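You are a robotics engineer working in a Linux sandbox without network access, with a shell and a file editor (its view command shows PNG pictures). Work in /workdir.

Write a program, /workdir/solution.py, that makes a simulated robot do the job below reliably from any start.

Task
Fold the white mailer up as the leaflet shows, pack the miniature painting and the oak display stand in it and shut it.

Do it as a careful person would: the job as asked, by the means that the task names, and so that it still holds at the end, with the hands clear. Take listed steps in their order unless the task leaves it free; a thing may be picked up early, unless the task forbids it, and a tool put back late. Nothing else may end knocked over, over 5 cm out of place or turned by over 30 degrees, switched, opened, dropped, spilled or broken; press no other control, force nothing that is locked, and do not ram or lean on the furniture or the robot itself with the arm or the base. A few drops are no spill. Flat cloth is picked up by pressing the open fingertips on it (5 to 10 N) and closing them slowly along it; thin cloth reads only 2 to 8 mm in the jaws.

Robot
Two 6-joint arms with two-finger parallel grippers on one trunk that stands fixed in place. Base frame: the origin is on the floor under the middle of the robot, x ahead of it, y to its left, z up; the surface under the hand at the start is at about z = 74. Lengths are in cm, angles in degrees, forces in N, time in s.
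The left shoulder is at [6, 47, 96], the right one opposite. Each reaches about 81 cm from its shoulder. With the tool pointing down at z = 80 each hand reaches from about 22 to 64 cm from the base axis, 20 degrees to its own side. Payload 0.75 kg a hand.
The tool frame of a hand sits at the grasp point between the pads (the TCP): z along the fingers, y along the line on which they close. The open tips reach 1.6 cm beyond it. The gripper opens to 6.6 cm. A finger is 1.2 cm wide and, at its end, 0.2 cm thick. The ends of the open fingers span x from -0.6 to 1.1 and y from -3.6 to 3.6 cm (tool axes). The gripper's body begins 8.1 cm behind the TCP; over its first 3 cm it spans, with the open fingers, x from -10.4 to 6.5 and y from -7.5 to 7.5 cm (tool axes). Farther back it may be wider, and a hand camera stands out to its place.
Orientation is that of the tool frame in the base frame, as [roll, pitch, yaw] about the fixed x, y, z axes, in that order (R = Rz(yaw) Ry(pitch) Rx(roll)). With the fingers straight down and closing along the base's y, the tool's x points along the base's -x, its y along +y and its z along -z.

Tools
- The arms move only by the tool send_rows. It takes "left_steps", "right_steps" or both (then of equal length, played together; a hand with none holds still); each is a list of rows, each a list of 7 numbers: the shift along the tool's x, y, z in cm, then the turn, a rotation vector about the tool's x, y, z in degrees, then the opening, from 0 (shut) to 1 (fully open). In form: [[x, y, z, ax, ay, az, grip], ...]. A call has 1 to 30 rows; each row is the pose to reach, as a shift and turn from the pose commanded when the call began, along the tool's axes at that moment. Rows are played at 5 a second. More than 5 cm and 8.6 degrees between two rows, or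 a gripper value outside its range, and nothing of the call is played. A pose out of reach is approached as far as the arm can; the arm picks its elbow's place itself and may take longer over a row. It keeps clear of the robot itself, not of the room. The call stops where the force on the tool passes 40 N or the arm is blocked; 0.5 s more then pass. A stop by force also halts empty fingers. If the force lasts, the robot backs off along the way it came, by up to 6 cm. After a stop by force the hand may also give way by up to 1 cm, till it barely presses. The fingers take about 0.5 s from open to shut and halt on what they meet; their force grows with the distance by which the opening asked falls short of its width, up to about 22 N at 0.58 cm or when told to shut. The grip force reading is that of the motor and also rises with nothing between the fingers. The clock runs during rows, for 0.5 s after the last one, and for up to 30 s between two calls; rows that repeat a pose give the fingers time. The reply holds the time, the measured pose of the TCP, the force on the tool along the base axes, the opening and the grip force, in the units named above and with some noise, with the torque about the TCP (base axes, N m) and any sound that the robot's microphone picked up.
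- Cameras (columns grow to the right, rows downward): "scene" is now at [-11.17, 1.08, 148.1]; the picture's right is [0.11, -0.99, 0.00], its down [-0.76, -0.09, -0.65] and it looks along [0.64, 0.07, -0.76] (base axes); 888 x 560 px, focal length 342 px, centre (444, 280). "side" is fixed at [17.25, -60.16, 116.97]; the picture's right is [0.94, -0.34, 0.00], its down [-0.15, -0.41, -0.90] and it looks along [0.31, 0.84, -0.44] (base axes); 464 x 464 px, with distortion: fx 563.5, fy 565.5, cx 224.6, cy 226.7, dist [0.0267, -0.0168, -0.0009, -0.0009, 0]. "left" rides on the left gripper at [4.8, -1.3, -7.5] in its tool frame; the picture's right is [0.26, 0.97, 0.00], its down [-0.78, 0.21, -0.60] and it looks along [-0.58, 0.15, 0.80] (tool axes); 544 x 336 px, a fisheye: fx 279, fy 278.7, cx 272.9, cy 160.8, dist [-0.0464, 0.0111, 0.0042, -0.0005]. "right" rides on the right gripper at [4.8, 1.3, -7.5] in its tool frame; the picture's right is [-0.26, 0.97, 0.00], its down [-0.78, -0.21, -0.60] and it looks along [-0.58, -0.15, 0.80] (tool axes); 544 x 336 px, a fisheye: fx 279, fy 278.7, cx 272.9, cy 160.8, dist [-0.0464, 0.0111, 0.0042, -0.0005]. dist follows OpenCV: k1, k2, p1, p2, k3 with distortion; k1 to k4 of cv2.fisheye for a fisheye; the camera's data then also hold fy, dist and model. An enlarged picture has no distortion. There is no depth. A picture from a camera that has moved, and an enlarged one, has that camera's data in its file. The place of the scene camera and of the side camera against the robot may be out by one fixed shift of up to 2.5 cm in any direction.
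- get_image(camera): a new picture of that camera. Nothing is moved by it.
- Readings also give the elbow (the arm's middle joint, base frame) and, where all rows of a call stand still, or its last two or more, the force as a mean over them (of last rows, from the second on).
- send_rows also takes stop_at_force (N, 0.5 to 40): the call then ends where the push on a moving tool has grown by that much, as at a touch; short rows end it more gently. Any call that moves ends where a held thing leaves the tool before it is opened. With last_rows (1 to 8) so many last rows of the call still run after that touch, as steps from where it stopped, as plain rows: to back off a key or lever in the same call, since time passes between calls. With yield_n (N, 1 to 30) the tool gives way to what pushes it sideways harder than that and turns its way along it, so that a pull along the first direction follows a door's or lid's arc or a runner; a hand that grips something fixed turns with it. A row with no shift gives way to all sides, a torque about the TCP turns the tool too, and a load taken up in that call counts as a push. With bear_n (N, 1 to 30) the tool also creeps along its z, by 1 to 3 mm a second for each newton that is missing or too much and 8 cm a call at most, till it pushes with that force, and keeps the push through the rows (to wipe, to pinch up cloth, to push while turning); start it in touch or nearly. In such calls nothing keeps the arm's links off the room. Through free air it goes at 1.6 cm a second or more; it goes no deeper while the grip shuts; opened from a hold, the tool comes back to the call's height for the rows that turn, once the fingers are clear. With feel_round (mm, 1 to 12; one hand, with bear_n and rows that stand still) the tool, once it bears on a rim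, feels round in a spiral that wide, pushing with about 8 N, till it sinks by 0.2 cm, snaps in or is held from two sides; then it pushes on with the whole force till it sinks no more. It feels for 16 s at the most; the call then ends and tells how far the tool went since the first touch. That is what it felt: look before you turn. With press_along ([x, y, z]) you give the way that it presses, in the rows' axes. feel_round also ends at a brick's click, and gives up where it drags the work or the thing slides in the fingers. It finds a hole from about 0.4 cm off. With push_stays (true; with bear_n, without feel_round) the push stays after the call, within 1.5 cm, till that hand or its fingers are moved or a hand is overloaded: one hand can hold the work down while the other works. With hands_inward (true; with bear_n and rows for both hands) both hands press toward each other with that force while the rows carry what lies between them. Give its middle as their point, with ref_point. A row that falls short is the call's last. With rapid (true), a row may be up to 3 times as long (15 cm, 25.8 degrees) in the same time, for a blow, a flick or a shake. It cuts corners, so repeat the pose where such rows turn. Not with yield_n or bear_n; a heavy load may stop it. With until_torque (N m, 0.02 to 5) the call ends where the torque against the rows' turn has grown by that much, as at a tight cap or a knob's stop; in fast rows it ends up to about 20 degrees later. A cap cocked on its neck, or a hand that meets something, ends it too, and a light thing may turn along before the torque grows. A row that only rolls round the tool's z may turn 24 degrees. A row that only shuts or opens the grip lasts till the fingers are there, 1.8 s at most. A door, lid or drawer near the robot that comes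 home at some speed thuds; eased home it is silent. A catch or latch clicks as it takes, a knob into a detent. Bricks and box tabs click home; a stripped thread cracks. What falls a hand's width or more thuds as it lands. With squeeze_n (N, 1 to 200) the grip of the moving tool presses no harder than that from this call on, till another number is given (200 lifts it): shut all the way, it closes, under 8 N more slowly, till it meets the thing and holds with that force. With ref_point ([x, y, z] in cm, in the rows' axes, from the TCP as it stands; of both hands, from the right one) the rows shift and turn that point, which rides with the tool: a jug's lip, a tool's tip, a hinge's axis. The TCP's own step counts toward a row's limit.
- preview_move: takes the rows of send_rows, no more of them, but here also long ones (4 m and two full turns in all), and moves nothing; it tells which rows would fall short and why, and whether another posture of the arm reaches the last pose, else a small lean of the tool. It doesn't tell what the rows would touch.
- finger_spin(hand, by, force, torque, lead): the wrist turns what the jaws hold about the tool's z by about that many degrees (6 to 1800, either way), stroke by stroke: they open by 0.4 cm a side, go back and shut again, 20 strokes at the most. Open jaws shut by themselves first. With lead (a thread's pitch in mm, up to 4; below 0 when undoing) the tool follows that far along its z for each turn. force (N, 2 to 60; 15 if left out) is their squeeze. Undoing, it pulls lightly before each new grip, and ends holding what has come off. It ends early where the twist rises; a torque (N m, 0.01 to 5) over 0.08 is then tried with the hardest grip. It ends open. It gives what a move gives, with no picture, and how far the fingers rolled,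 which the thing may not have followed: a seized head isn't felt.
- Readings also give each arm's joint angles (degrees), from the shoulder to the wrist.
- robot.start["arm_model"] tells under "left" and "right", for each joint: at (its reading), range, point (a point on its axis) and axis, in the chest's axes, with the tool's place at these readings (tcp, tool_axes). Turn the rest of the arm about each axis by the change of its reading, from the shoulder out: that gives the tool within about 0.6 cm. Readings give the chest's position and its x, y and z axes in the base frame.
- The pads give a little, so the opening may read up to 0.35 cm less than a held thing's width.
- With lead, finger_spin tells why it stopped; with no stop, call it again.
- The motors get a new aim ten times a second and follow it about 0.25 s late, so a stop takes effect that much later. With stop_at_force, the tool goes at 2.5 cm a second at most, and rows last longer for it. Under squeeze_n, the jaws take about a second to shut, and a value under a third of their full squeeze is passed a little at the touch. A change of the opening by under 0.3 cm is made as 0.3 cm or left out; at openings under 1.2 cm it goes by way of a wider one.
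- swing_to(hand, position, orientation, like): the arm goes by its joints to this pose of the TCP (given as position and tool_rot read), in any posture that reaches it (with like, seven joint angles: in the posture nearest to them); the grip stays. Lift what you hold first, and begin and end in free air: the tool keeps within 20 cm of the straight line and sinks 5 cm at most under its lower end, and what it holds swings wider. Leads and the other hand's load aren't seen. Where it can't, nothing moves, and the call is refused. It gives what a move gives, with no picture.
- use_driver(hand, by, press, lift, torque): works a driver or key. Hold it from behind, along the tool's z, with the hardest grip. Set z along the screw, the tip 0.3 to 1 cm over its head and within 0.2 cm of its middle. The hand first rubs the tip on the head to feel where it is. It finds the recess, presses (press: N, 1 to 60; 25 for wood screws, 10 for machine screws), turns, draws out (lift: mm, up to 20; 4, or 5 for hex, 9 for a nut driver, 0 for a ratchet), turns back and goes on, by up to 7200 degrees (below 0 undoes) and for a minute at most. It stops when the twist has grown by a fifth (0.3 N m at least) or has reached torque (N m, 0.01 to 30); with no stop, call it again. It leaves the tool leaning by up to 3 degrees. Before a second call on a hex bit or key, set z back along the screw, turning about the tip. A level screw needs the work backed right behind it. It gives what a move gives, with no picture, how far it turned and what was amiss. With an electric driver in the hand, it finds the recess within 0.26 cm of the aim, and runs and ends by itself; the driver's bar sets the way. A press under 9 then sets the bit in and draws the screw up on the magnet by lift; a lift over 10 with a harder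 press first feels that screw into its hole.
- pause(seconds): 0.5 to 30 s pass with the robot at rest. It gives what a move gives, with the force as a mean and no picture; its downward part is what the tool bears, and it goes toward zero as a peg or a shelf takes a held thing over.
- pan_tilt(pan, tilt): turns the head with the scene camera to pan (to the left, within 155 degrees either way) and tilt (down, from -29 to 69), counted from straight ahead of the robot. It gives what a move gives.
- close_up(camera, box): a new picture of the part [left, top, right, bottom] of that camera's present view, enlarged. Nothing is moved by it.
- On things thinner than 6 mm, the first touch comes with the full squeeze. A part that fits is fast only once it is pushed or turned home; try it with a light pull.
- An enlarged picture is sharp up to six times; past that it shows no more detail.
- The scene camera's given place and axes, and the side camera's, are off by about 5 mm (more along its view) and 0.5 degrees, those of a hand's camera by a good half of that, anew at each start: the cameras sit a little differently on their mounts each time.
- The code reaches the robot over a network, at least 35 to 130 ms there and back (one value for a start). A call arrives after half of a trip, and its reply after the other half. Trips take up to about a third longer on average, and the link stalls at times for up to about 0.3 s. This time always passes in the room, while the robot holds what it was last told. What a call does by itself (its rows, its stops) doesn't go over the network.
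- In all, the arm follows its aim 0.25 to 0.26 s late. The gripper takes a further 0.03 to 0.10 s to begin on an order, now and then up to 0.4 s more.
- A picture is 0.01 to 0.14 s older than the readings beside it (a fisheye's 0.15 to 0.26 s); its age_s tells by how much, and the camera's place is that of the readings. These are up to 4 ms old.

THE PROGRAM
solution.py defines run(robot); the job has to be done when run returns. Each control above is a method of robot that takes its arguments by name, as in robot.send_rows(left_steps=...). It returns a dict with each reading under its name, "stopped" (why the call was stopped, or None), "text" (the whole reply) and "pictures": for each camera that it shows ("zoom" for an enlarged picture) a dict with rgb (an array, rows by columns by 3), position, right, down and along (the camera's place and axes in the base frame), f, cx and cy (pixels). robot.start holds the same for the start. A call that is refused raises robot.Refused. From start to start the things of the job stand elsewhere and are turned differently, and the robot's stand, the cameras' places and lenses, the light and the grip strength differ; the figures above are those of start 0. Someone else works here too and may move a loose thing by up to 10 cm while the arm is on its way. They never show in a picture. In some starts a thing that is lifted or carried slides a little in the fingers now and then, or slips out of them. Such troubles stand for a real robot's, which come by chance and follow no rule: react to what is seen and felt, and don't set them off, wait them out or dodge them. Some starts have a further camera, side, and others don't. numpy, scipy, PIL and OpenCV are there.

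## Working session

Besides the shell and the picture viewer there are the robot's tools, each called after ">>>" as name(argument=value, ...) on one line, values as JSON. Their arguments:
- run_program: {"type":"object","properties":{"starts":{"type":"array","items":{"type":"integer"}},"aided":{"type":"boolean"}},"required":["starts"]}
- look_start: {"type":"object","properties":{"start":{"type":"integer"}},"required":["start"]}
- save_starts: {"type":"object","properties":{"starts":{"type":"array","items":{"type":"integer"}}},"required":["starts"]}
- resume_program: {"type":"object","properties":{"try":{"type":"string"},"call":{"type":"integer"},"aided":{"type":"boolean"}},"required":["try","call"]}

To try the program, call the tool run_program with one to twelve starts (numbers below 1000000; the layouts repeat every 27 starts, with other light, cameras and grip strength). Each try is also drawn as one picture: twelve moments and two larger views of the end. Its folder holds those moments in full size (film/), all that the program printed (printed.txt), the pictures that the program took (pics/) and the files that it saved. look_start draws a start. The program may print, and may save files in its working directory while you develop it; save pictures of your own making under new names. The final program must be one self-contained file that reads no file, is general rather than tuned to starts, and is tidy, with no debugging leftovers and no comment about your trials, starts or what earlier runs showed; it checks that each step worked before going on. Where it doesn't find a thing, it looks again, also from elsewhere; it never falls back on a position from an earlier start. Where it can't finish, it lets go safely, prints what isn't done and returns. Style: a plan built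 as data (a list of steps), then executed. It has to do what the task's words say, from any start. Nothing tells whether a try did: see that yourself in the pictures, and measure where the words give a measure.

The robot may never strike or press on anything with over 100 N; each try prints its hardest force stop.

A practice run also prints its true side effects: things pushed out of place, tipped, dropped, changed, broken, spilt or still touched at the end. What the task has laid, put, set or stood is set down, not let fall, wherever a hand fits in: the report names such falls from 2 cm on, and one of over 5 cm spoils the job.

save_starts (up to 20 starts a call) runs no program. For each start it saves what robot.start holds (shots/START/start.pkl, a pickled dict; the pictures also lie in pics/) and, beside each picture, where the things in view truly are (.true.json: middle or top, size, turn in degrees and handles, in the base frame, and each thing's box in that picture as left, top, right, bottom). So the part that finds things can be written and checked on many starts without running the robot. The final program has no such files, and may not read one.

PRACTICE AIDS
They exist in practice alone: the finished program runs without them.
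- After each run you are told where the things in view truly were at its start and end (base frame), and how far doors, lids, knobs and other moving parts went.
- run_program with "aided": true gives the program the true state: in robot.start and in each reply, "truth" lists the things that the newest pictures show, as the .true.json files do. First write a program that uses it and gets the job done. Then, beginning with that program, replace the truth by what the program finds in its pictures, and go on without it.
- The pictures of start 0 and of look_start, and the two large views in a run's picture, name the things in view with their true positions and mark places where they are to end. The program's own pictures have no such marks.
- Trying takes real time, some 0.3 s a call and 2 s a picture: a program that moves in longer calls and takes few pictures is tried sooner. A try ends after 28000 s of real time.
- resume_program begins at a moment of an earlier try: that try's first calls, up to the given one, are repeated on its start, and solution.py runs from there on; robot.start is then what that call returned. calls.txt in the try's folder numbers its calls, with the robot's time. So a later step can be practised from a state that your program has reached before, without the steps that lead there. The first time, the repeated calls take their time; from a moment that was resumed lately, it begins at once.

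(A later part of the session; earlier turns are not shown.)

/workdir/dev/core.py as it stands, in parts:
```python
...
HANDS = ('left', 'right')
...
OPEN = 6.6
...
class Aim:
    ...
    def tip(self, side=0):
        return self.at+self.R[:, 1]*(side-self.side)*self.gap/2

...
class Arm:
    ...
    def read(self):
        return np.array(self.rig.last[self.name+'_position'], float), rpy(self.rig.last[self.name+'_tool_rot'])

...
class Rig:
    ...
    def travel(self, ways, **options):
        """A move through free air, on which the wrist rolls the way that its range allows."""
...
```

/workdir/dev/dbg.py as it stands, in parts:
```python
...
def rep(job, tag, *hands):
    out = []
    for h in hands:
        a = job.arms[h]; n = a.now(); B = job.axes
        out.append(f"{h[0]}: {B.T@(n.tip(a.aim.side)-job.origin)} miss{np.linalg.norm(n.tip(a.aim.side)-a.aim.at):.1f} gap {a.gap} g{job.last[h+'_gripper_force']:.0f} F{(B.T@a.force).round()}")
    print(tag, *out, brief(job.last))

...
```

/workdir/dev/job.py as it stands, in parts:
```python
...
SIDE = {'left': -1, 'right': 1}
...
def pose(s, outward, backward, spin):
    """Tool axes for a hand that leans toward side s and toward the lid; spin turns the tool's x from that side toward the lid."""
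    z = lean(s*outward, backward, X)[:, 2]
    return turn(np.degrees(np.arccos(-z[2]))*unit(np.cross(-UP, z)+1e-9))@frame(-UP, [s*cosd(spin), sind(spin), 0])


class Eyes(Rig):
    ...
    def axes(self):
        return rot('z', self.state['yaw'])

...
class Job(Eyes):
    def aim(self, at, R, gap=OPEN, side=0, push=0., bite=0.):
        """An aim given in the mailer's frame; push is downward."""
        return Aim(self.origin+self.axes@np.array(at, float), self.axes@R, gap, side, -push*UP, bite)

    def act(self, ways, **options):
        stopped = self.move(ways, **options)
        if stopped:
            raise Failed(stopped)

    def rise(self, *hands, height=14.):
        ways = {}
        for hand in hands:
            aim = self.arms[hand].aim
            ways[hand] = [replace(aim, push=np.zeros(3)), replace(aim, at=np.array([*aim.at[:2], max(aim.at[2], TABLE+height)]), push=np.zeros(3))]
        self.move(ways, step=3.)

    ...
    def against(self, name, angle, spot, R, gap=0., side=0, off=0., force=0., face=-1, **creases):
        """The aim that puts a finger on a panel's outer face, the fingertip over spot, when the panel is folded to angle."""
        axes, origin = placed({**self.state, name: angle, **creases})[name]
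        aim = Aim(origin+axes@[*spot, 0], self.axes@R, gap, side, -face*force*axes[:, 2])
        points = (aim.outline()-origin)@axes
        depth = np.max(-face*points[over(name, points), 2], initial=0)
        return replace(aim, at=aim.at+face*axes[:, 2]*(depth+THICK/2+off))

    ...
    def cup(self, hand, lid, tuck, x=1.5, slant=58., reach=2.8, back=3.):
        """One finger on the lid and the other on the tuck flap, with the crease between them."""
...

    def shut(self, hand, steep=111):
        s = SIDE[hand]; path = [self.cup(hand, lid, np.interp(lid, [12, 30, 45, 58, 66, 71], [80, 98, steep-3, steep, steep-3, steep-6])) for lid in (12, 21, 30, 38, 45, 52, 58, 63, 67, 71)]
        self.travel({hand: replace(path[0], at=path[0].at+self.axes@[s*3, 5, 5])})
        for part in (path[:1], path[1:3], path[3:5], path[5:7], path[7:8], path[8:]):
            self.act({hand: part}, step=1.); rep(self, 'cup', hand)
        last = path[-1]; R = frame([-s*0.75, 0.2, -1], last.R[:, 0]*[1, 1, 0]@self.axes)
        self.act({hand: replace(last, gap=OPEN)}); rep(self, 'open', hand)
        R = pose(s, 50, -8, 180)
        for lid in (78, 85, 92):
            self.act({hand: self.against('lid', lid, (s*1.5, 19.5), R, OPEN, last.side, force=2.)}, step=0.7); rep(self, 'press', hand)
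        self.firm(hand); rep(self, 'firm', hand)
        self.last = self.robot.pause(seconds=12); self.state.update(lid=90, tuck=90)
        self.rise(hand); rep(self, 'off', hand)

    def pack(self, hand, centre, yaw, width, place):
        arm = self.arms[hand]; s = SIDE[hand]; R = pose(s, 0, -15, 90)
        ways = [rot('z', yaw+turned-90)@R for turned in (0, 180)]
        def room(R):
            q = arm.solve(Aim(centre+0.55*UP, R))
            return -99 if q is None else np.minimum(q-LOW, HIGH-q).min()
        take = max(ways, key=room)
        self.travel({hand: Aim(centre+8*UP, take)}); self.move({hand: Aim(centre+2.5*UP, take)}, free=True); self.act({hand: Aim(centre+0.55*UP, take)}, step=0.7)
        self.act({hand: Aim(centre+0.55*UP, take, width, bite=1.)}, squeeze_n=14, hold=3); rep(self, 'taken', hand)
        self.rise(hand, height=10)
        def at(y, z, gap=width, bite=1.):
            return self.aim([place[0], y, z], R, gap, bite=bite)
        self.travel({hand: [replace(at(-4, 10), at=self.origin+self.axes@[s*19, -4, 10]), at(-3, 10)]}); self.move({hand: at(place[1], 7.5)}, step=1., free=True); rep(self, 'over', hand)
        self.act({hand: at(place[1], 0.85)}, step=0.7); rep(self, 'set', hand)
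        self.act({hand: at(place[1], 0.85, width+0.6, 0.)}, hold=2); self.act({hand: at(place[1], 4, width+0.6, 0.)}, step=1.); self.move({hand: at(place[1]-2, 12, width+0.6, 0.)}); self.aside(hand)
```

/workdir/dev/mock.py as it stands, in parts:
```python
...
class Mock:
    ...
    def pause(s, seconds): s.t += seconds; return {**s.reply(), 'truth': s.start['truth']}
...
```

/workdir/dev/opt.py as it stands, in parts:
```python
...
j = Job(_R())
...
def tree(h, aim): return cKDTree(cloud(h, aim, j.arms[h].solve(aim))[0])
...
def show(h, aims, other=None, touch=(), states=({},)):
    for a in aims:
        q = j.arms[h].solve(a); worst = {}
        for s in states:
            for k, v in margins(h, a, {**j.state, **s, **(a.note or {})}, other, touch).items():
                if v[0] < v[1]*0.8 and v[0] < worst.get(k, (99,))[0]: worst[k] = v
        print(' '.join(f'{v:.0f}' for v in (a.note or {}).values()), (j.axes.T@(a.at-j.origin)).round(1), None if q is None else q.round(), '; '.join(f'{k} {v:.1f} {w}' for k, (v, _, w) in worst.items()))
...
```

```bash
cd /workdir; cat dev/e8.py dev/run.py dev/dbg.py dev/mk.sh dev/mock.py dev/opt.py dev/sheet.py dev/tools.py; cat tmp/t10.py
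```

```text
def station(j, *to, **creases):
    j.drag(*to); j.aside(*HANDS); j.look('scene', **creases)
STEPS = [('begin', begin), ('park', lambda j: park(j, 'right', 'oak display stand', (48, -28))),
         ('drag', lambda j: station(j, 33., 1, -90)),
         ('sideL', lambda j: j.lift_side('left')), ('sideR', lambda j: j.lift_side('right')),
         ('drag2', lambda j: station(j, 33., 9, -65, **{'left inner': 10, 'right inner': 10})),
         ('wing', lambda j: j.lift_wing()),
         ('front', lambda j: (j.lift_front(), j.aside('left'), j.disturbed(0.5, 2), j.look('scene', front=10, **{'left wing': 8}))),
         ('fork', lambda j: j.raise_back()),
         ('drag3', lambda j: station(j, 36.5, 4, -90)),
         ('backover', lambda j: j.fold_back()),
         ('earsR', lambda j: j.fold_ears('right')), ('earsL', lambda j: j.fold_ears('left')),
         ('square', lambda j: None), ('brace', lambda j: j.brace('right')),
         ('upL', lambda j: j.raise_side('left')), ('rollL', lambda j: j.fold_side('left')),
         ('letgo', lambda j: (j.unclamp('right'), rep(j, 'unclamped', 'right'), unbrace(j, 'right'))),
         ('upR', lambda j: j.raise_side('right')), ('rollR', lambda j: j.fold_side('right')),
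         ('out', lambda j: (j.leave_side('right'), j.leave_side('left'), j.aside(*HANDS), j.disturbed(0.7, 3), j.look('scene', front=4, back=4, lid=4))),
         ('packL', lambda j: (resync(j), pack(j, 'left', 'miniature painting', 5., (-2.6, 0.45)))), ('packR', lambda j: pack(j, 'right', 'oak display stand', 4.2, (3.2, 0.8))),
         ('tuck', lambda j: (j.hold_box('left'), j.fold_tuck('right'), j.free_box('left'))),
         ('bendR', lambda j: (j.press_side('left', -1), j.bend_wing('right'), j.leave('left'), j.disturbed(0.5, 2), j.look('scene', lid=6, tuck=10, **WINGS))),
         ('bendL', lambda j: (j.press_side('right', -1), j.bend_wing('left'), j.leave('right'), j.disturbed(0.5, 2), j.look('scene', lid=6, tuck=10, **WINGS))),
         ('wings', lambda j: (j.fold_wings(), j.aside(*HANDS), j.disturbed(0.7, 3), j.look('scene', lid=6, tuck=10, **WINGS))),
         ('shut', lambda j: (j.press_side('right', 1), j.shut('left'), j.leave('right'), j.aside('left'), zoom(j, j.origin+[0, 0, 4], 18))),
         ]
def resync(j):
    for h, a in j.arms.items(): j.swing(h, j.away(h)); a.trail = np.array([-LAG, LAG])
def pack(j, hand, name, width, place):
    j.robot.get_image(camera='scene'); t = thing(j.robot.pause(seconds=0.5), name)
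    j.pack(hand, np.array([*t['centre'][:2], TABLE]), t['yaw'], width, place); j.disturbed(0.5, 2); j.look('scene', lid=4)
    r = j.robot.pause(seconds=0.5); t = thing(r, name); b = thing(r, 'white mailer')
    if t and b: print('in box', rot('z', -b['yaw'])@(np.array(t['centre'])-b['centre']), t['yaw']-b['yaw'], t['tilt'])
def unbrace(j, hand):
    a = j.arms[hand].aim; j.move({hand: [replace(a, at=a.at+j.axes@[0, -2.3, 0.5]), replace(a, at=a.at+j.axes@[0, -2.6, 8])]}); rep(j, 'off', hand)
def off_top(j, hand):
    a = replace(j.arms[hand].aim, push=np.zeros(3), bite=0.)
    j.move({hand: [a, replace(a, gap=OPEN, at=a.at+j.axes@[SIDE[hand]*0.5, 0, 0.3]), replace(a, gap=OPEN, at=a.at+j.axes@[SIDE[hand]*6, 0, 3]), replace(a, gap=OPEN, at=a.at+j.axes@[SIDE[hand]*7, -3, 9])]}); rep(j, 'off', hand)
WINGS = {'left wing': 10, 'right wing': 10}

def run(robot):
    robot = Ears(robot); j = Job(robot); done = restore(j) if 'SAVED' in globals() else None
    names = [n for n, _ in STEPS]
    try:
        for name, step in STEPS[names.index(done)+1 if done else 0:]:
            print('==', name); step(j); j.last = robot.pause(seconds=0.5); mark(j, name)
            robot.get_image(camera='scene'); r = robot.pause(seconds=0.5); print('  ', brief(r)); b = thing(r, 'white mailer')
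            if b and np.hypot(b['centre'][0]-j.state['x'], b['centre'][1]-j.state['y']) > 1.5: raise Failed('lost')
    except Failed as e:
        print('FAILED', e); zoom(j, j.origin+[0, 0, 4], 22)
    finally: pickle.dump(TRACE, open('trace.pkl', 'wb'))
def sync(j):
    j.robot.get_image(camera='scene'); j.state.update(true_state(j.robot.pause(seconds=0.5)))
def begin(j):
    j.state = true_state(j.robot.start); j.state['x'] += 1; j.state['y'] -= 1; j.find_mounts()
    for h in HANDS: j.rise(h, height=20)
    j.aside(*HANDS); j.calibrate()
def park(j, hand, name, to):
    t = thing(j.robot.start, name); P = np.array([*t['centre'][:2], TABLE]); yaw = (t['yaw']+90) % 180-90; R = rot('z', yaw)@frame(-UP, [-1, 0, 0])
    j.travel({hand: Aim(P+8*UP, R)}); j.act({hand: Aim(P+0.7*UP, R)}); j.act({hand: Aim(P+0.7*UP, R, 4.2, bite=1)}, squeeze_n=12, hold=3); j.rise(hand, height=5)
    R = frame(-UP, [-1, 0, 0]); P = np.array([*to, TABLE])
    j.act({hand: [Aim(P+5*UP, R, 4.2, bite=1), Aim(P+0.7*UP, R, 4.2, bite=1)]}); j.act({hand: Aim(P+0.7*UP, R)}, hold=1); j.rise(hand)

# ---- debugging aids
import pickle
np.set_printoptions(precision=2, suppress=True, linewidth=200)
SHORT = {'left': 'L', 'right': 'R', 'front': 'f', 'back': 'b', 'ear': 'E', 'wall': '', 'outer': 'out', 'inner': 'in', 'top': 'top', 'lid': 'lid', 'wing': 'W', 'tuck': 'tuck', 'flap': ''}
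def angles(reply):
    return {''.join(SHORT[w] for w in t['name'].split()[2:]): t['now'] for t in reply.get('truth', []) if 'now' in t}
def thing(reply, name):
    return next((t for t in reply.get('truth', []) if t['name'] == name), None)
SHOWN = {}
def brief(reply, lim=0.9):
    b = thing(reply, 'white mailer')
    return (f"box {b['centre'][0]},{b['centre'][1]},{b['yaw']:.0f}"+(f" tilt{b['tilt']}" if b['tilt'] else '')+' ' if b else '')+' '.join(f'{k}={v:.0f}' for k, v in sorted(angles(reply).items()) if abs(v) > lim and abs(v-SHOWN.get(k, 0)) > 1.5 and not SHOWN.update({k: v}))
def true_state(reply):
    b = thing(reply, 'white mailer'); st = dict(x=b['centre'][0], y=b['centre'][1], yaw=b['yaw'])
    for t in reply.get('truth', []):
        if 'now' in t: st[t['name'][13:].replace('wall top', 'top').replace(' wall', '').replace('lid wing', 'wing').replace(' flap', '')] = t['now']
    return st
def zoom(job, P, half):
    scene = job.robot.get_image(camera='scene')['pictures']['scene'] if not hasattr(job, '_scene') else job._scene; job._scene = scene
    d = np.array(P)-scene['position']; w = d@scene['along']
    u = scene['cx']+scene['f']*(d@scene['right'])/w; v = scene['cy']+scene['f']*(d@scene['down'])/w
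    hw = half*scene['f']/w; hh = hw*560/888
    return job.robot.close_up(camera='scene', box=[int(u-hw), int(v-hh), int(u+hw), int(v+hh)])
TRACE = []
_send = Rig.send
def send(self, rows, **o):
    r = _send(self, rows, **o)
    TRACE.append(({h: a.command for h, a in self.arms.items()}, {k: v for k, v in self.last.items() if k not in ('pictures', 'text')}))
    notes = [l for l in self.last['text'].split('\n') if not l.startswith(('left_', 'right_', 'time', 'chest', 'head', 'left joints', 'right joints')) and 'stops so far' not in l]
    if notes: print('  !', notes)
    return r
Rig.send = send
def rep(job, tag, *hands):
    out = []
    for h in hands:
        a = job.arms[h]; n = a.now(); B = job.axes
        out.append(f"{h[0]}: {B.T@(n.tip(a.aim.side)-job.origin)} miss{np.linalg.norm(n.tip(a.aim.side)-a.aim.at):.1f} gap {a.gap} g{job.last[h+'_gripper_force']:.0f} F{(B.T@a.force).round()}")
    print(tag, *out, brief(job.last))

CKPT = {}
def mark(job, name):
    CKPT[round(job.last['time'], 1)] = (name, pickle.dumps({k: v for k, v in job.__dict__.items() if k not in ('robot', 'last', 'arms', '_scene', 'scene')}),
        pickle.dumps({h: {k: (v.__dict__ if k == 'aim' else v) for k, v in a.__dict__.items() if k != 'rig'} for h, a in job.arms.items()}))
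    pickle.dump(CKPT, open('ckpt.pkl', 'wb'))
def restore(job):
    """Name of the step that was last done, when resumed."""
    if job.last['time'] < 0.05: return None
    t = min(SAVED, key=lambda k: abs(k-job.last['time'])); name, a, b = SAVED[t]; CKPT.update({k: v for k, v in SAVED.items() if k <= t})
    job.__dict__.update(pickle.loads(a))
    for h, d in pickle.loads(b).items(): job.arms[h].__dict__.update({**d, 'aim': Aim(**d['aim'])})
    for a in job.arms.values(): a.command = (*a.command[:2], (a.aim.gap-a.aim.bite)/OPEN if a.aim.gap > a.aim.bite else 0)
    print('resumed after', name, t, job.last['time']); return name
def seen(job, camera, error, creases, found):
    print('look', camera, error, np.array([job.state[k] for k in ('x', 'y', 'yaw')]), ' '.join(f"{k}={job.state[k]:.0f}~{found['error'][k]:.0f}" for k in creases), f"{found['on'].sum()}/{found['vis'].sum()}")

class Ears:
    """Prints what every call heard."""
    def __init__(self, robot): self._r = robot
    def __getattr__(self, k):
        v = getattr(self._r, k)
        if not callable(v) or isinstance(v, type) or k == 'send_rows': return v
        def call(*a, **kw):
            r = v(*a, **kw)
            for l in r.get('text', '').split('\n'):
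                if 'heard' in l: print('  !', k, l)
            return r
        return call
#!/bin/sh
# mk.sh eN [RUN]: builds solution.py; with RUN embeds that run's checkpoints and lists their call numbers
cd /workdir; cat dev/core.py dev/vis.py dev/job.py dev/dbg.py dev/run.py dev/$1.py > solution.py
[ -n "$2" ] && python3 - $2 <<'P'
import sys,glob,pickle,base64,zlib
d=glob.glob(f'/workdir/runs/{int(sys.argv[1]):03d}_*')[0]; raw=open(d+'/ckpt.pkl','rb').read(); ck=pickle.loads(raw)
open('/workdir/solution.py','a').write(f"\nimport base64, zlib\nSAVED = pickle.loads(zlib.decompress(base64.b64decode({base64.b64encode(zlib.compress(raw))!r})))\n")
calls=[l.split() for l in open(d+'/calls.txt') if l[0].isdigit()]
print(d.split('/')[-1], '; '.join(f"{v[0]}@{min(calls,key=lambda c:abs(float(c[1])-t))[0]}" for t,v in list(ck.items())[-8:]))
P
python3 -m py_compile solution.py
"""mock.py [start] [first step]: runs solution.py on an ideal arm; prints reach, joint margins and clearances per step."""
import sys, pickle, numpy as np
G = {'__name__': 'sol'}; exec(open('/workdir/solution.py').read(), G); G.pop('SAVED', None); globals().update({k: v for k, v in G.items() if not k.startswith('__')})
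def boxpts(x, y, b, d=1.0):
    g = np.stack(np.meshgrid(*[np.linspace(u, v, max(2, int(abs(v-u)/d)+1)) for u, v in (x, y, b)]), -1).reshape(-1, 3); g[:, 2] = 1.62-g[:, 2]; return g
def body(h, gap):
    f = []
    for b in np.arange(2., 8.9, 0.5):
        c = min(b, 5.7)
        for s in (-1, 1): f += [(x, s*(gap/2+y), 1.62-b) for x in np.linspace(-0.19-0.32*c, 0.85+0.19*c, 4) for y in (0.08*c, 0.1+0.45*c)]
    return dict(finger=np.array(f), rail=boxpts((-3.2, 3.2), (-7.5, 7.5), (8.8, 11.8)), d405=boxpts((-10.4, -3), (-2.5, 2.5), (11, 15.5)),
                cam=boxpts((3, 6.5), (-3, .5) if h == 'left' else (-.5, 3), (9, 11)), wrist=boxpts((-2.8, 2.8), (-2.8, 2.8), (11.8, 24), 1.4))
def panel_dist(P, state, names, pl):
    best = (99, names[0])
    for n, (R, p) in pl.items():
        if n not in names: continue
        b = (P-p)@R; poly = OUTLINES[n].astype(np.float32); dd = np.hypot(b[:, 2], np.linalg.norm(np.maximum(0, np.maximum(poly.min(0)-b[:, :2], b[:, :2]-poly.max(0))), axis=1)); near = np.argsort(dd)[:12]; near = near[dd[near] < 2]
        for v in b[near]:
            d = np.hypot(max(0, -cv2.pointPolygonTest(poly, (float(v[0]), float(v[1])), True)), v[2])-0.15
            if d < best[0]: best = (d, n)
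    return best
class Mock:
    Refused = Exception
    def __init__(s, st):
        s.start = st; s.t = 0; s.pose = {h: (np.array(st[h+'_position']), rpy(st[h+'_tool_rot'])) for h in HANDS}; s.gap = dict.fromkeys(HANDS, 6.6)
        s.q = {h: np.delete(np.array(st[h+'_joint angles'], float), 2) for h in HANDS}; s.worst = {}; s.job = None
    def reply(s):
        r = dict(time=s.t, stopped=None, text='', pictures={})
        for h in HANDS:
            r.update({h+'_position': s.pose[h][0], h+'_tool_rot': Rot.from_matrix(s.pose[h][1]).as_euler('xyz', degrees=True), h+'_finger_gap': s.gap[h], h+'_joint angles': np.insert(s.q[h], 2, 0), h+'_contact_force': [0, 0, 0], h+'_gripper_force': 5})
        return r
    def note(s, key, v, what=''):
        if v < s.worst.get(key, (1e9,))[0]: s.worst[key] = (v, f'{what}@{s.job.axes.T@(s.pose[s.h][0]+s.pose[s.h][1]@TIP-s.job.origin).round(0)}'.replace(' ', '') if 0 else f'{what}@'+','.join(f'{c:.0f}' for c in s.job.axes.T@(s.pose[s.h][0]+s.pose[s.h][1]@TIP-s.job.origin)))
    def check(s, hands):
        pl = placed(s.job.state); hands = HANDS
        pts = {h: {k: v@s.pose[h][1].T+s.pose[h][0] for k, v in body(h, s.gap[h]).items()} for h in HANDS}
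        for h in HANDS:
            j = chain(h, s.q[h])[2]; line = np.concatenate([np.linspace(j[1], j[2], 12), np.linspace(j[2], j[3], 14)])
            pts[h]['arm'] = (line[:, None]+3.5*np.array([[1, 0, 0], [-1, 0, 0], [0, 1, 0], [0, -1, 0], [0, 0, 1], [0, 0, -1]])).reshape(-1, 3)[24:]
        for h in hands:
            s.h = h; q = s.q[h]; m = np.minimum(q-LOW, HIGH-q); s.note(h[0]+' limit', m.min(), f'j{m.argmin()}'); s.note(h[0]+' q4', abs(q[4]))
            s.note(h[0]+' stretch', 60.6-np.linalg.norm(chain(h, q)[2][3]-SHOULDER[h]))
            for k, P in pts[h].items():
                if k != 'finger': s.note(h[0]+' table', P[:, 2].min()-74, k)
                s.note(h[0]+' plate', np.hypot(np.maximum(P[:, 0]-17, 0), np.maximum(P[:, 2]-83.3, 0)).min(), k)
                s.note(h[0]+' counter', np.hypot(np.maximum(P[:, 1]+38, 0), np.maximum(P[:, 2]-91, 0)).min(), k)
                s.note(h[0]+' leaflet', 62-P[:, 0].max(), k)
                for n in PANELS:
                    d, n = panel_dist(P, s.job.state, [n], pl); s.note(h[0]+' '+n.replace(' ', '_')+(' fcard' if k == 'finger' else ' card'), d, k)
        from scipy.spatial import cKDTree
        A, B = (np.concatenate(list(pts[h].values())) for h in HANDS); s.note('hands', cKDTree(A).query(B)[0].min())
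    def send_rows(s, left_steps=None, right_steps=None, **o):
        st = {h: (r, *s.pose[h]) for h, r in (('left', left_steps), ('right', right_steps)) if r}
        n = len(next(iter(st.values()))[0])
        for i in range(n):
            for h, (r, p, R) in st.items():
                s.pose[h] = (p+R@r[i][:3], R@turn(r[i][3:6])); s.q[h] = ik(h, *s.pose[h], s.q[h]); s.gap[h] = s.job.arms[h].aim.gap if 0 else max(r[i][6]*6.6, 0)
            keep = dict(s.job.state)
            for h in st:
                tip = s.pose[h][0]+s.pose[h][1]@TIP; a = min(NOTED[h], key=lambda a: np.linalg.norm(a.tip()-tip))
                if a.note and np.linalg.norm(a.tip()-tip) < 0.5: s.job.state.update({k: max(v, keep.get(k, 0)) if PANELS[k][0] else v for k, v in a.note.items()})
            if s.on and (i % 2 or i == n-1): s.check(list(st))
            s.job.state = keep
        s.t += n*0.2+0.5; return s.reply()
    def swing_to(s, hand, position, orientation, like):
        q0, q1 = s.q[hand], np.delete(np.array(like), 2)
        for f in np.linspace(0.1, 1, 10):
            s.q[hand] = q0+f*(q1-q0); s.pose[hand] = chain(hand, s.q[hand])[:2]
            if s.on: s.check([hand])
        s.t += 3; return s.reply()
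    def get_image(s, camera): return s.start
    def pause(s, seconds): s.t += seconds; return {**s.reply(), 'truth': s.start['truth']}
st = pickle.load(open(f'/workdir/shots/{sys.argv[1]}/start.pkl', 'rb'))
import json; st['truth'] = json.load(open(f'/workdir/shots/{sys.argv[1]}/pics/000_scene.true.json'))
if isinstance(st['truth'], dict): st['truth'] = next(v for v in st['truth'].values() if isinstance(v, list))
G['SAG'][:] = 0; G['LAG'][:] = 0; G['STIFF'][:] = 1e9
for k in ('rep', 'zoom', 'sync'): G[k] = lambda *a, **k: None
J = G['Job']; J.look = J.find_mounts = lambda *a, **k: None; J.disturbed = J.look; G['Rig'].send = G['_send']
NOTED = {}; _rows = G['Arm'].rows
def rows(self, aims): NOTED[self.name] = aims; return _rows(self, aims)
G['Arm'].rows = rows
m = Mock(st); j = m.job = J(m); m.on = False; LIM = {'limit': 8, 'q4': 15, 'stretch': 4.5, 'table': 1.2, 'plate': 1.5, 'counter': 2, 'leaflet': 2, 'card': 0.9, 'fcard': 0.1, 'hands': 2.5}
MOVING = G.get('MOVING', {})
for name, step in G['STEPS']:
    m.on = m.on or len(sys.argv) < 3 or name == sys.argv[2]; m.worst = {}; m.moving = MOVING.get(name, ())
    try: step(j)
    except Failed as e:
        import traceback; print('FAILED', name, e, [f'{f.name}:{f.lineno}' for f in traceback.extract_tb(e.__traceback__)][1:-1]); break
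    finally:
        if m.on: print(f'{name} t={m.t:.0f}:', '; '.join(f'{k} {v:.1f} {w}' for k, (v, w) in m.worst.items() if v < LIM[k.split()[-1]]))
"""Fast clearance scores and a small optimiser for hand poses. exec this; j is a Job on an ideal arm."""
import sys, pickle, numpy as np
G = {'__name__': 'sol'}; exec(''.join(open(f'/workdir/dev/{n}.py').read() for n in ('core', 'vis', 'job', 'dbg')), G); globals().update({k: v for k, v in G.items() if not k.startswith('__')})
from scipy.spatial import cKDTree, ConvexHull
class _R:
    start = pickle.load(open('/workdir/shots/4/start.pkl', 'rb'))
    def get_image(s, camera): return s.start
j = Job(_R())
def shell(x, y, b, d=1.1):
    ax = [np.linspace(u, v, max(2, int(abs(v-u)/d)+2)) for u, v in (x, y, b)]; idx = np.stack(np.meshgrid(*[np.arange(len(a)) for a in ax], indexing='ij'), -1).reshape(-1, 3)
    idx = idx[((idx == 0) | (idx == [len(a)-1 for a in ax])).any(1)]; g = np.column_stack([a[i] for a, i in zip(ax, idx.T)]); g[:, 2] = 1.62-g[:, 2]; return g
BODY = {h: dict(rail=shell((-3.2, 3.2), (-7.5, 7.5), (8.8, 11.8)), d405=shell((-10.4, -3), (-2.5, 2.5), (11, 15.5), 1.4), cam=shell((3, 6.5), (-3, .5) if h == 'left' else (-.5, 3), (9, 11)),
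                wrist=shell((-2.8, 2.8), (-2.8, 2.8), (11.8, 24), 1.9)) for h in HANDS}
_F = np.array([(x, s, s*y, 1.62-b) for b in np.arange(0, 8.9, 0.4) for c in [min(b, 5.7)] for s in (-1, 1) for x in np.linspace(-0.19-0.32*c, 0.85+0.19*c, 3) for y in (0.08*c, 0.1+0.45*c)])
def cloud(h, aim, q):
    p = aim.tip()-aim.R@TIP; parts = dict(finger=np.column_stack([_F[:, 0], _F[:, 1]*aim.gap/2+_F[:, 2], _F[:, 3]]), **BODY[h]); parts = {k: v@aim.R.T+p for k, v in parts.items()}
    if q is not None:
        jt = chain(h, q)[2]; line = np.concatenate([np.linspace(jt[1], jt[2], 8)[4:], np.linspace(jt[2], jt[3], 10)])
        parts['arm'] = (line[:, None]+3.5*np.array([[1, 0, 0], [-1, 0, 0], [0, 1, 0], [0, -1, 0], [0, 0, 1], [0, 0, -1]])).reshape(-1, 3)
    return np.concatenate(list(parts.values())), np.concatenate([[k]*len(v) for k, v in parts.items()])
HULL = {n: ConvexHull(o).equations for n, o in OUTLINES.items()}
NEED = dict(limit=10, q4=18, stretch=3.5, table=1.5, plate=2.5, counter=2.5, leaflet=2, card=1.5, fcard=0.5, hands=3.)
def margins(h, aim, state, other=None, touch=(), stand=()):
    """name: (clearance, needed, part)"""
    q = j.arms[h].solve(aim); out = {}
    d = np.linalg.norm(aim.tip()-aim.R@TIP-HAND*aim.R[:, 2]-SHOULDER[h]); out['stretch'] = (60.6-d, NEED['stretch'], '')
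    if q is not None:
        m = np.minimum(q-LOW, HIGH-q); out['limit'] = (m.min(), NEED['limit'], f'j{m.argmin()}'); out['q4'] = (q[4], NEED['q4'], '')
    P, part = cloud(h, aim, q); fing = part == 'finger'
    def put(name, dist, need, mask=None):
        if mask is not None: dist = np.where(mask, dist, 99)
        i = dist.argmin(); out[name] = (dist[i], need, part[i])
    put('table', P[:, 2]-74, NEED['table'], ~fing)
    for name, a, b in (('plate', P[:, 0]-17, P[:, 2]-83.3), ('counter', P[:, 1]+38, P[:, 2]-91)):
        put(name, np.hypot(np.maximum(a, 0), np.maximum(b, 0))+np.minimum(np.maximum(a, b), 0), NEED[name])
    put('leaflet', 62-P[:, 0], NEED['leaflet'])
    for n, (R, p) in placed(state).items():
        b = (P-p)@R; side = (b[:, :2]@HULL[n][:, :2].T+HULL[n][:, 2]).max(1); dist = np.hypot(np.maximum(side, 0), b[:, 2])-0.15
        for k in ('rail', 'd405', 'cam', 'wrist', 'finger'):        # a part that passes through a panel
            m = (part == k) & (side < 0) & (np.abs(b[:, 2]) < 2.5)
            if m.any() and b[m, 2].min() < 0 < b[m, 2].max() and not (k == 'finger' and aim.gap > 0.5):
                i = np.nonzero(m)[0][np.abs(b[m, 2]).argmin()]; dist[i] = -min(-b[m, 2].min(), b[m, 2].max(), -side[m].min())
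        put(n, dist, NEED['card'], ~fing)
        if n not in touch: put(n+'/f', dist, NEED['fcard'], fing)
    if other is not None: put('hands', other.query(P, distance_upper_bound=6)[0].clip(0, 6), NEED['hands'])
    return out
def tree(h, aim): return cKDTree(cloud(h, aim, j.arms[h].solve(aim))[0])
def cost(out): return sum(max(0, 1-v/need)**2*(3 if k.endswith('/f') and 0 else 1) for k, (v, need, _) in out.items())
def path_cost(h, aims, other=None, touch=(), states=({},)):
    qs = [q for q in (j.arms[h].solve(a) for a in aims) if q is not None]
    return 1e-4*np.sum(np.maximum(np.abs(np.diff(qs, axis=0))-35, 0)**2)*(len(qs) > 1)+sum(cost(margins(h, a, {**j.state, **s, **(a.note or {})}, other, touch)) for a in aims for s in states)/len(aims)
def show(h, aims, other=None, touch=(), states=({},)):
    for a in aims:
        q = j.arms[h].solve(a); worst = {}
        for s in states:
            for k, v in margins(h, a, {**j.state, **s, **(a.note or {})}, other, touch).items():
                if v[0] < v[1]*0.8 and v[0] < worst.get(k, (99,))[0]: worst[k] = v
        print(' '.join(f'{v:.0f}' for v in (a.note or {}).values()), (j.axes.T@(a.at-j.origin)).round(1), None if q is None else q.round(), '; '.join(f'{k} {v:.1f} {w}' for k, (v, _, w) in worst.items()))
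def cem(f, x0, sigma, n=24, iters=25, seed=0):
    rng = np.random.default_rng(seed); x = np.array(x0, float); s = np.ones(len(x))*sigma; best = (f(x), x.copy())
    for _ in range(iters):
        xs = np.vstack([x+s*rng.standard_normal((n, len(x))), best[1]]); c = np.array([f(v) for v in xs[:-1]]+[best[0]]); top = np.argsort(c)[:n//4]
        best = (c[top[0]], xs[top[0]]); s = 0.7*s+0.3*np.sqrt(((xs[top]-x)**2).mean(0)); x = xs[top].mean(0)
    return best

def spot_R(keys, angle):
    at = np.interp(angle, [k[0] for k in keys], range(len(keys))); i = min(int(at), len(keys)-2); (_, a, A), (_, b, B) = keys[i:i+2]
    return np.array(a)+(at-i)*(np.array(b)-a), A@turn((at-i)*rotvec(A.T@B))
"""sheet.py RUN [pattern] [cols] [width] [slice] : contact sheet of a run's pictures -> tmp/a.png"""
import sys, glob, cv2, numpy as np, os
run=glob.glob(f'/workdir/runs/{int(sys.argv[1]):03d}_*')[0]
pat=sys.argv[2] if len(sys.argv)>2 else 'zoom'
cols=int(sys.argv[3]) if len(sys.argv)>3 else 3
w=int(sys.argv[4]) if len(sys.argv)>4 else 500
fs=sorted(glob.glob(run+'/film/*.png')) if pat=='film' else sorted(f for p in pat.split(',') for f in glob.glob(f'{run}/pics/*{p}*.png') if not os.path.basename(f).startswith('000'))
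if len(sys.argv)>5:
    fs=eval('fs['+sys.argv[5]+']') if ':' in sys.argv[5] else [fs[int(i)] for i in sys.argv[5].split(',')]
ims=[]
for f in fs:
    im=cv2.resize(cv2.imread(f),(w,int(w*560/888)),interpolation=cv2.INTER_AREA)
    cv2.putText(im,os.path.basename(f)[:-4],(3,14),0,0.5,(0,0,255),1); ims.append(im)
while len(ims)%cols: ims.append(np.zeros_like(ims[0]))
cv2.imwrite('/workdir/tmp/a.png',np.vstack([np.hstack(ims[i:i+cols]) for i in range(0,len(ims),cols)]))
print(len(fs))
import json, glob, os
exec(open('/workdir/dev/core.py').read()); exec(open('/workdir/dev/vis.py').read())
def load(png):
    d = json.load(open(png[:-4]+'.json')); d['rgb'] = cv2.imread(png)[..., ::-1].copy(); return d
def draw(view, res, scale=2):
    im = cv2.resize(view.rgb[..., ::-1], None, fx=scale, fy=scale, interpolation=cv2.INTER_CUBIC)
    for p, on, vis in zip(res['px'], res['on'], res['vis']):
        if vis: cv2.circle(im, tuple(int(v) for v in (p*scale-0.5)*16), 24, (0, 200, 0) if on else (0, 0, 255), -1, cv2.LINE_AA, 4)
    return im
exec(open('/workdir/dev/opt.py').read())
j.state=dict(x=36.5,y=5.,yaw=-85,front=90,back=90,tuck=50,**{f'{h} {k}':90 for h in HANDS for k in ('front ear','back ear','outer','top','inner')})
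for h in HANDS:
    o=OTHER[h]
    for a in (6,30,55,80): show(h,[j.wing_grip(h,a,.3)],tree(o,j.wing_grip(o,a,.3)),touch=(f'{h} wing',))
    for a in (35,60,90,130,160): show(h,[j.wing_squeeze(h,a)],tree(o,j.wing_squeeze(o,a)),touch=(f'{h} wing',)); print(round(j.wing_squeeze(h,a).gap,1),end=' ')
```

```bash
cd /workdir
tail -40 runs/056_start4/printed.txt; sh dev/mk.sh e8 56; ls runs/056_start4/film; python3 dev/sheet.py 56 film 3 600 6:12
```

```text
in r: [10.74  5.48 12.51] miss0.2 gap 4.0 g0 F[  7. -14.   5.] box 36.3,5.1,-84 
pinch r: [10.87  5.67 12.44] miss0.1 gap 0.21 g26 F[-6. 13.  1.] box 36.3,5.1,-84 
over r: [ 6.53  3.04 12.33] miss0.3 gap 0.2 g26 F[ 22. -11.   3.] box 36.3,5.1,-85 RfE=90 RlidW=118
out r: [17.94 -4.31 30.85] miss0.2 gap 3.89 g0 F[  3. -14.  -3.] box 36.3,5.1,-84 
look scene [-0.03 -0.57 -0.    0.    0.   -0.41] [ 36.58   5.5  -83.94] lid=0~0 tuck=49~1 left wing=14~1 right wing=68~1 103/192
   box 36.3,5.1,-84 RlidW=69
== bendL
look right [ 0.02  0.23 -0.06 -0.21 -0.03  0.32] [ 36.61   5.29 -84.2 ] lid=-0~1 tuck=46~1 left wing=12~1 right wing=70~1 70/211
on side r: [ 8.94 -1.    6.37] miss0.1 gap 0.0 g20 F[ 5. -8. 13.] box 36.3,5.1,-84 
swung l: [-16.15   3.87  14.73] miss0.2 gap 4.02 g0 F[2. 2. 5.] box 36.3,5.1,-84 LbE=90
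in l: [-10.71   5.1   12.72] miss0.3 gap 4.02 g0 F[-6. -9.  5.] box 36.3,5.1,-84 
pinch l: [-10.76   5.06  12.48] miss0.1 gap 0.21 g26 F[-3. -9.  6.] box 36.3,5.1,-84 LlidW=12
over l: [-6.55  3.08 12.55] miss0.4 gap 0.2 g26 F[-13.  -3.   1.] box 36.3,5.1,-84 LlidW=117
out l: [-12.41   6.61  30.97] miss0.2 gap 3.89 g0 F[ -4. -11.  -2.] box 36.4,5.1,-84 
look scene [ 0.01 -0.24 -0.    0.    0.   -0.16] [ 36.6    5.53 -84.03] lid=0~0 tuck=49~1 left wing=68~1 right wing=69~1 93/187
   box 36.4,5.2,-84 LlidW=69
== wings
near l: [-10.92   2.45  12.15] miss0.1 gap 4.03 g0 F[-1.  1.  0.] r: [10.99  2.52 12.18] miss0.1 gap 4.06 g0 F[ 4. -6.  1.] box 36.4,5.2,-84 
to 90 l: [-8.61  1.8  12.39] miss0.3 gap 4.93 g0 F[-8. -9.  6.] r: [ 8.61  1.79 12.12] miss0.1 gap 4.76 g0 F[  9. -13.   6.] box 36.3,5.3,-84 LlidW=86 RlidW=94
to 130 l: [-6.02  2.45 12.24] miss0.2 gap 3.51 g0 F[-7. -9.  6.] r: [ 6.03  2.61 12.05] miss0.2 gap 3.46 g0 F[ 12. -14.   5.] box 36.6,5.3,-84 LlidW=124 RlidW=132
to 160 l: [-4.58  3.97 12.21] miss0.1 gap 1.74 g1 F[-10.  -9.   4.] r: [ 4.81  4.13 11.99] miss0.3 gap 1.71 g1 F[ 11. -15.   4.] box 36.5,5.0,-84 LlidW=157 RlidW=162
out l: [-14.45   6.08  14.03] miss0.3 gap 6.57 g0 F[ 6. 10. -8.] r: [14.37  6.41 13.67] miss0.5 gap 6.59 g0 F[-7. 15. -8.] box 36.6,4.7,-84 LlidW=94 RlidW=97
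look scene [ 0.03 -0.07 -0.    0.01 -0.   -0.24] [ 36.79   5.22 -83.61] lid=1~0 tuck=48~2 left wing=97~1 right wing=95~0 84/169
   box 36.6,4.7,-84 
== shut
look right [ 0.17  0.22 -0.07  0.03  0.03  0.12] [ 36.68   5.03 -83.68] lid=0~1 tuck=47~2 left wing=97~5 right wing=96~3 46/199
on side r: [9.08 0.98 6.38] miss0.1 gap 0.0 g0 F[ 3. -1. 14.] box 36.6,4.7,-84 
cup l: [-1.58  4.61 14.21] miss0.3 gap 5.1 g1 F[-1.  3.  5.] box 36.6,4.7,-84 b=91 lid=11 tuck=75
cup l: [-1.41  1.96 13.48] miss0.3 gap 4.55 g1 F[ 6.  9. -2.] box 36.6,4.7,-84 lid=29 tuck=92
cup l: [-1.38 -0.05 12.08] miss0.4 gap 4.05 g2 F[ 6.  6. -4.] box 36.6,4.7,-84 lid=45 tuck=103
cup l: [-1.29 -1.4  10.8 ] miss0.6 gap 4.0 g2 F[4. 1. 8.] box 36.6,4.7,-84 lid=58 tuck=102
cup l: [-1.24 -1.65 10.45] miss0.6 gap 4.03 g2 F[-0. -0. 11.] box 36.6,4.7,-84 lid=61
cup l: [-1.03 -1.84 10.47] miss1.5 gap 4.17 g6 F[-6. -1. 18.] box 36.6,4.7,-84 
open l: [-1.51 -1.81  9.29] miss0.3 gap 6.59 g0 F[4. 4. 7.] box 36.6,4.8,-84 lid=69 tuck=82
press l: [-1.42 -2.05  8.24] miss0.1 gap 6.59 g0 F[-2. -1. -6.] box 36.6,4.8,-84 lid=77 tuck=58
press l: [-1.47 -2.46  7.21] miss0.3 gap 6.59 g0 F[3. 3. 7.] box 36.6,4.8,-84 lid=85
press l: [-1.05 -2.2   7.02] miss0.8 gap 6.59 g0 F[-2. -1. 11.] box 36.6,4.8,-84 tuck=48
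firm l: [-0.51 -1.81  6.92] miss2.8 gap 6.59 g0 F[-9. -5. 28.] box 36.6,4.8,-84 lid=87 tuck=37
off l: [-1.48 -2.18 13.86] miss0.2 gap 6.59 g0 F[-1.  1. -7.] box 36.6,4.8,-84 lid=54 tuck=46
   box 36.6,4.8,-84 
056_start4 out@292; packL@312; packR@331; tuck@348; bendR@370; bendL@391; wings@403; shut@431
00_737s.png
01_738s.png
02_771s.png
03_772s.png
04_803s.png
05_890s.png
06_899s.png
07_947s.png
08_984s.png
09_1038s.png
10_1040s.png
11_1041s.png
6
```

View /workdir/tmp/a.png

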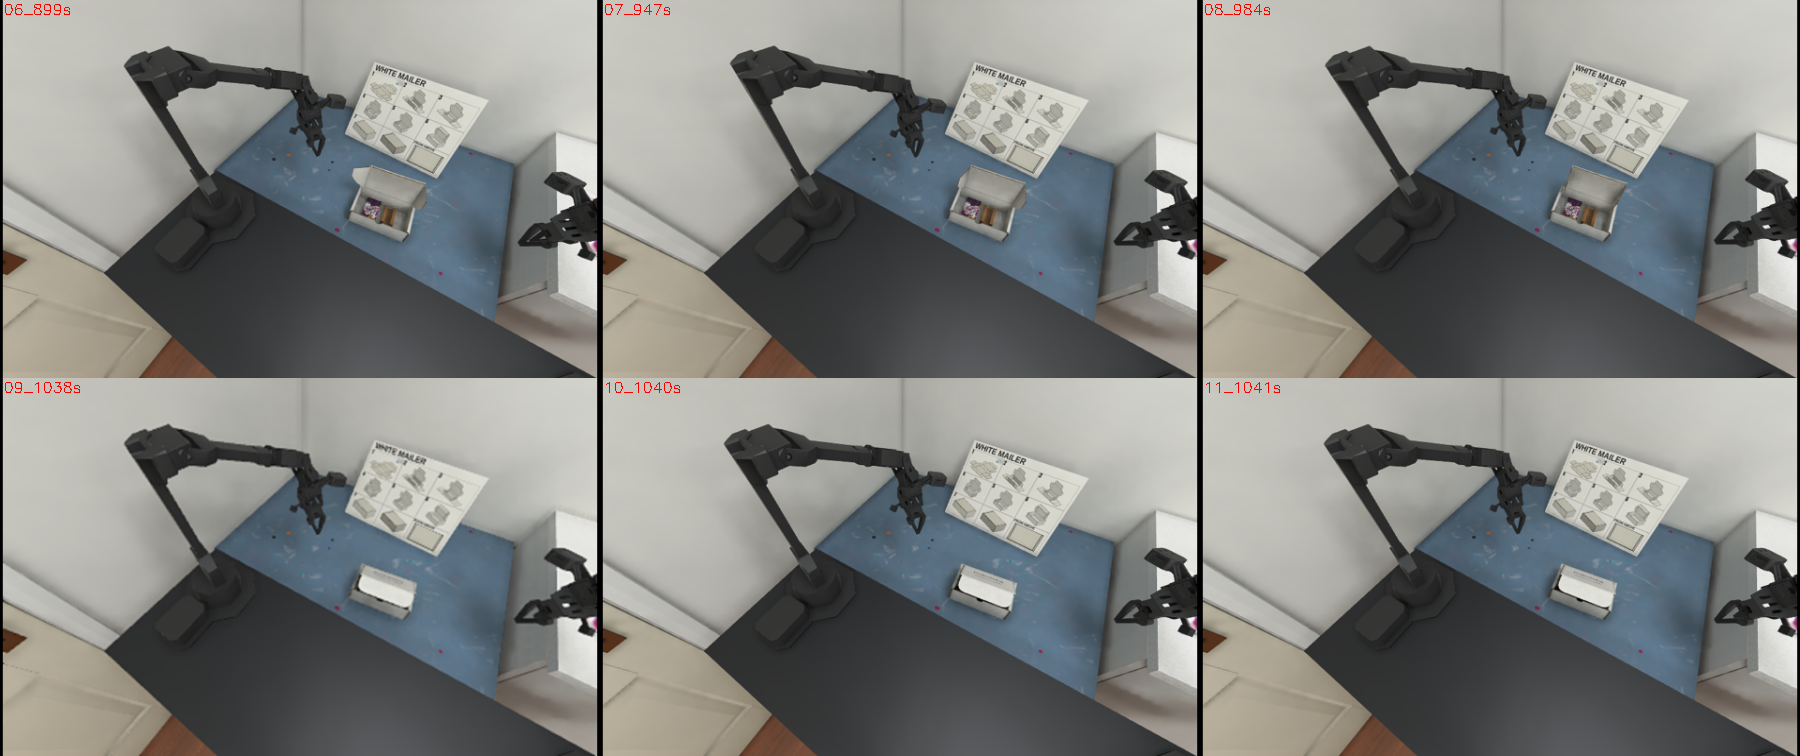

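```bash
cd /workdir; cat > tmp/t11.py <<'E'
exec(open('/workdir/dev/opt.py').read())
j.state=dict(x=36.5,y=5.,yaw=-85,front=90,back=90,tuck=50,**{f'{h} {k}':90 for h in HANDS for k in ('front ear','back ear','outer','top','inner','wing')})
R=pose(1,45,0,-90); other=tree('right',j.aim([9.05,1,6.3],R,0))
for reach in (2.8,3.2):
  for lid,t in ((12,80),(30,100),(45,116),(58,120),(64,119),(68,116),(71,113)):
    a=j.cup('left',lid,t,reach=reach); show('left',[a],other,touch=('lid','tuck')); print('   gap',round(a.gap,2), (j.axes.T@(a.tip(-a.side)-j.origin)).round(2))
E
python3 tmp/t11.py
```

```text
12 80 [-1.5  4.5 13.9] [29. 33. 99. 79. 65. 98.] 
   gap 5.07 [-1.5   0.56 17.14]
30 100 [-1.5  2.1 13.2] [ 35.  24. 114.  90.  46.  65.] 
   gap 4.39 [-1.5  -2.24 14.06]
45 116 [-1.5  0.3 12. ] [ 42.  22. 124. 118.  36.  23.] 
   gap 3.73 [-1.5  -3.35 11.27]
58 120 [-1.5 -0.9 10.6] [ 47.  25. 129. 146.  38. -13.] 
   gap 3.54 [-1.5  -4.09  9.07]
64 119 [-1.5 -1.3  9.9] [ 49.  27. 130. 155.  42. -25.] 
   gap 3.59 [-1.5  -4.4   8.04]
68 116 [-1.5 -1.6  9.4] [ 50.  28. 131. 159.  44. -30.] 
   gap 3.73 [-1.5  -4.67  7.33]
71 113 [-1.5 -1.7  9. ] [ 50.  29. 131. 161.  46. -33.] front/f 0.1 finger
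   gap 3.86 [-1.5  -4.89  6.8 ]
12 80 [-1.5  4.5 13.9] [ 29.  32. 100.  79.  64.  96.] 
   gap 5.38 [-1.5   0.16 17.14]
30 100 [-1.5  2.  13.1] [ 36.  24. 115.  93.  44.  60.] 
   gap 4.65 [-1.5  -2.56 13.82]
45 116 [-1.5  0.3 11.9] [ 43.  22. 125. 126.  35.  13.] 
   gap 3.94 [-1.5  -3.51 10.9 ]
58 120 [-1.5 -0.9 10.6] [ 48.  25. 130. 153.  40. -22.] 
   gap 3.74 [-1.5  -4.13  8.67]
64 119 [-1.5 -1.3  9.9] [ 50.  28. 131. 160.  44. -33.] 
   gap 3.79 [-1.5  -4.41  7.63]
68 116 [-1.5 -1.6  9.4] [ 51.  29. 132. 164.  47. -37.] front/f 0.1 finger
   gap 3.94 [-1.5  -4.68  6.93]
71 113 [-1.5 -1.7  9. ] [ 51.  30. 132. 166.  49. -40.] front/f -0.1 finger
   gap 4.08 [-1.5  -4.89  6.39]
```

```bash
cd /workdir; python3 - <<'E'
s=open('dev/job.py').read()
a=s.index("    def shut(self"); b=s.index("    def pack(self")
s=s[:a]+'''    def shut(self, hand, steep=120):
        s = SIDE[hand]; path = [self.cup(hand, lid, np.interp(lid, [12, 30, 45, 58, 64, 70], [80, 100, steep-4, steep, steep-1, steep-5])) for lid in (12, 21, 30, 38, 45, 52, 58, 63, 67, 70)]
        self.travel({hand: replace(path[0], at=path[0].at+self.axes@[s*3, 5, 5])})
        for part in (path[:1], path[1:3], path[3:5], path[5:7], path[7:8], path[8:]):
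            self.act({hand: part}, step=1.); rep(self, 'cup', hand)
        last = path[-1]
        self.act({hand: replace(last, gap=OPEN)}); rep(self, 'open', hand)
        R = pose(s, 50, -8, 180)
        for lid in (78, 85, 92):
            self.act({hand: self.against('lid', lid, (s*1.5, 19.5), R, OPEN, last.side, force=2.)}, step=0.7); rep(self, 'press', hand)
        self.act({hand: self.against('lid', 92, (s*1.5, 19.5), R, OPEN, last.side, force=10.)}, step=0.7); rep(self, 'firm', hand)
        self.last = self.robot.pause(seconds=15); self.state.update(lid=90, tuck=90)
        self.rise(hand); rep(self, 'off', hand)

'''+s[b:]
open('dev/job.py','w').write(s)
E
sh dev/mk.sh e8 56
```

```text
056_start4 out@292; packL@312; packR@331; tuck@348; bendR@370; bendL@391; wings@403; shut@431
```

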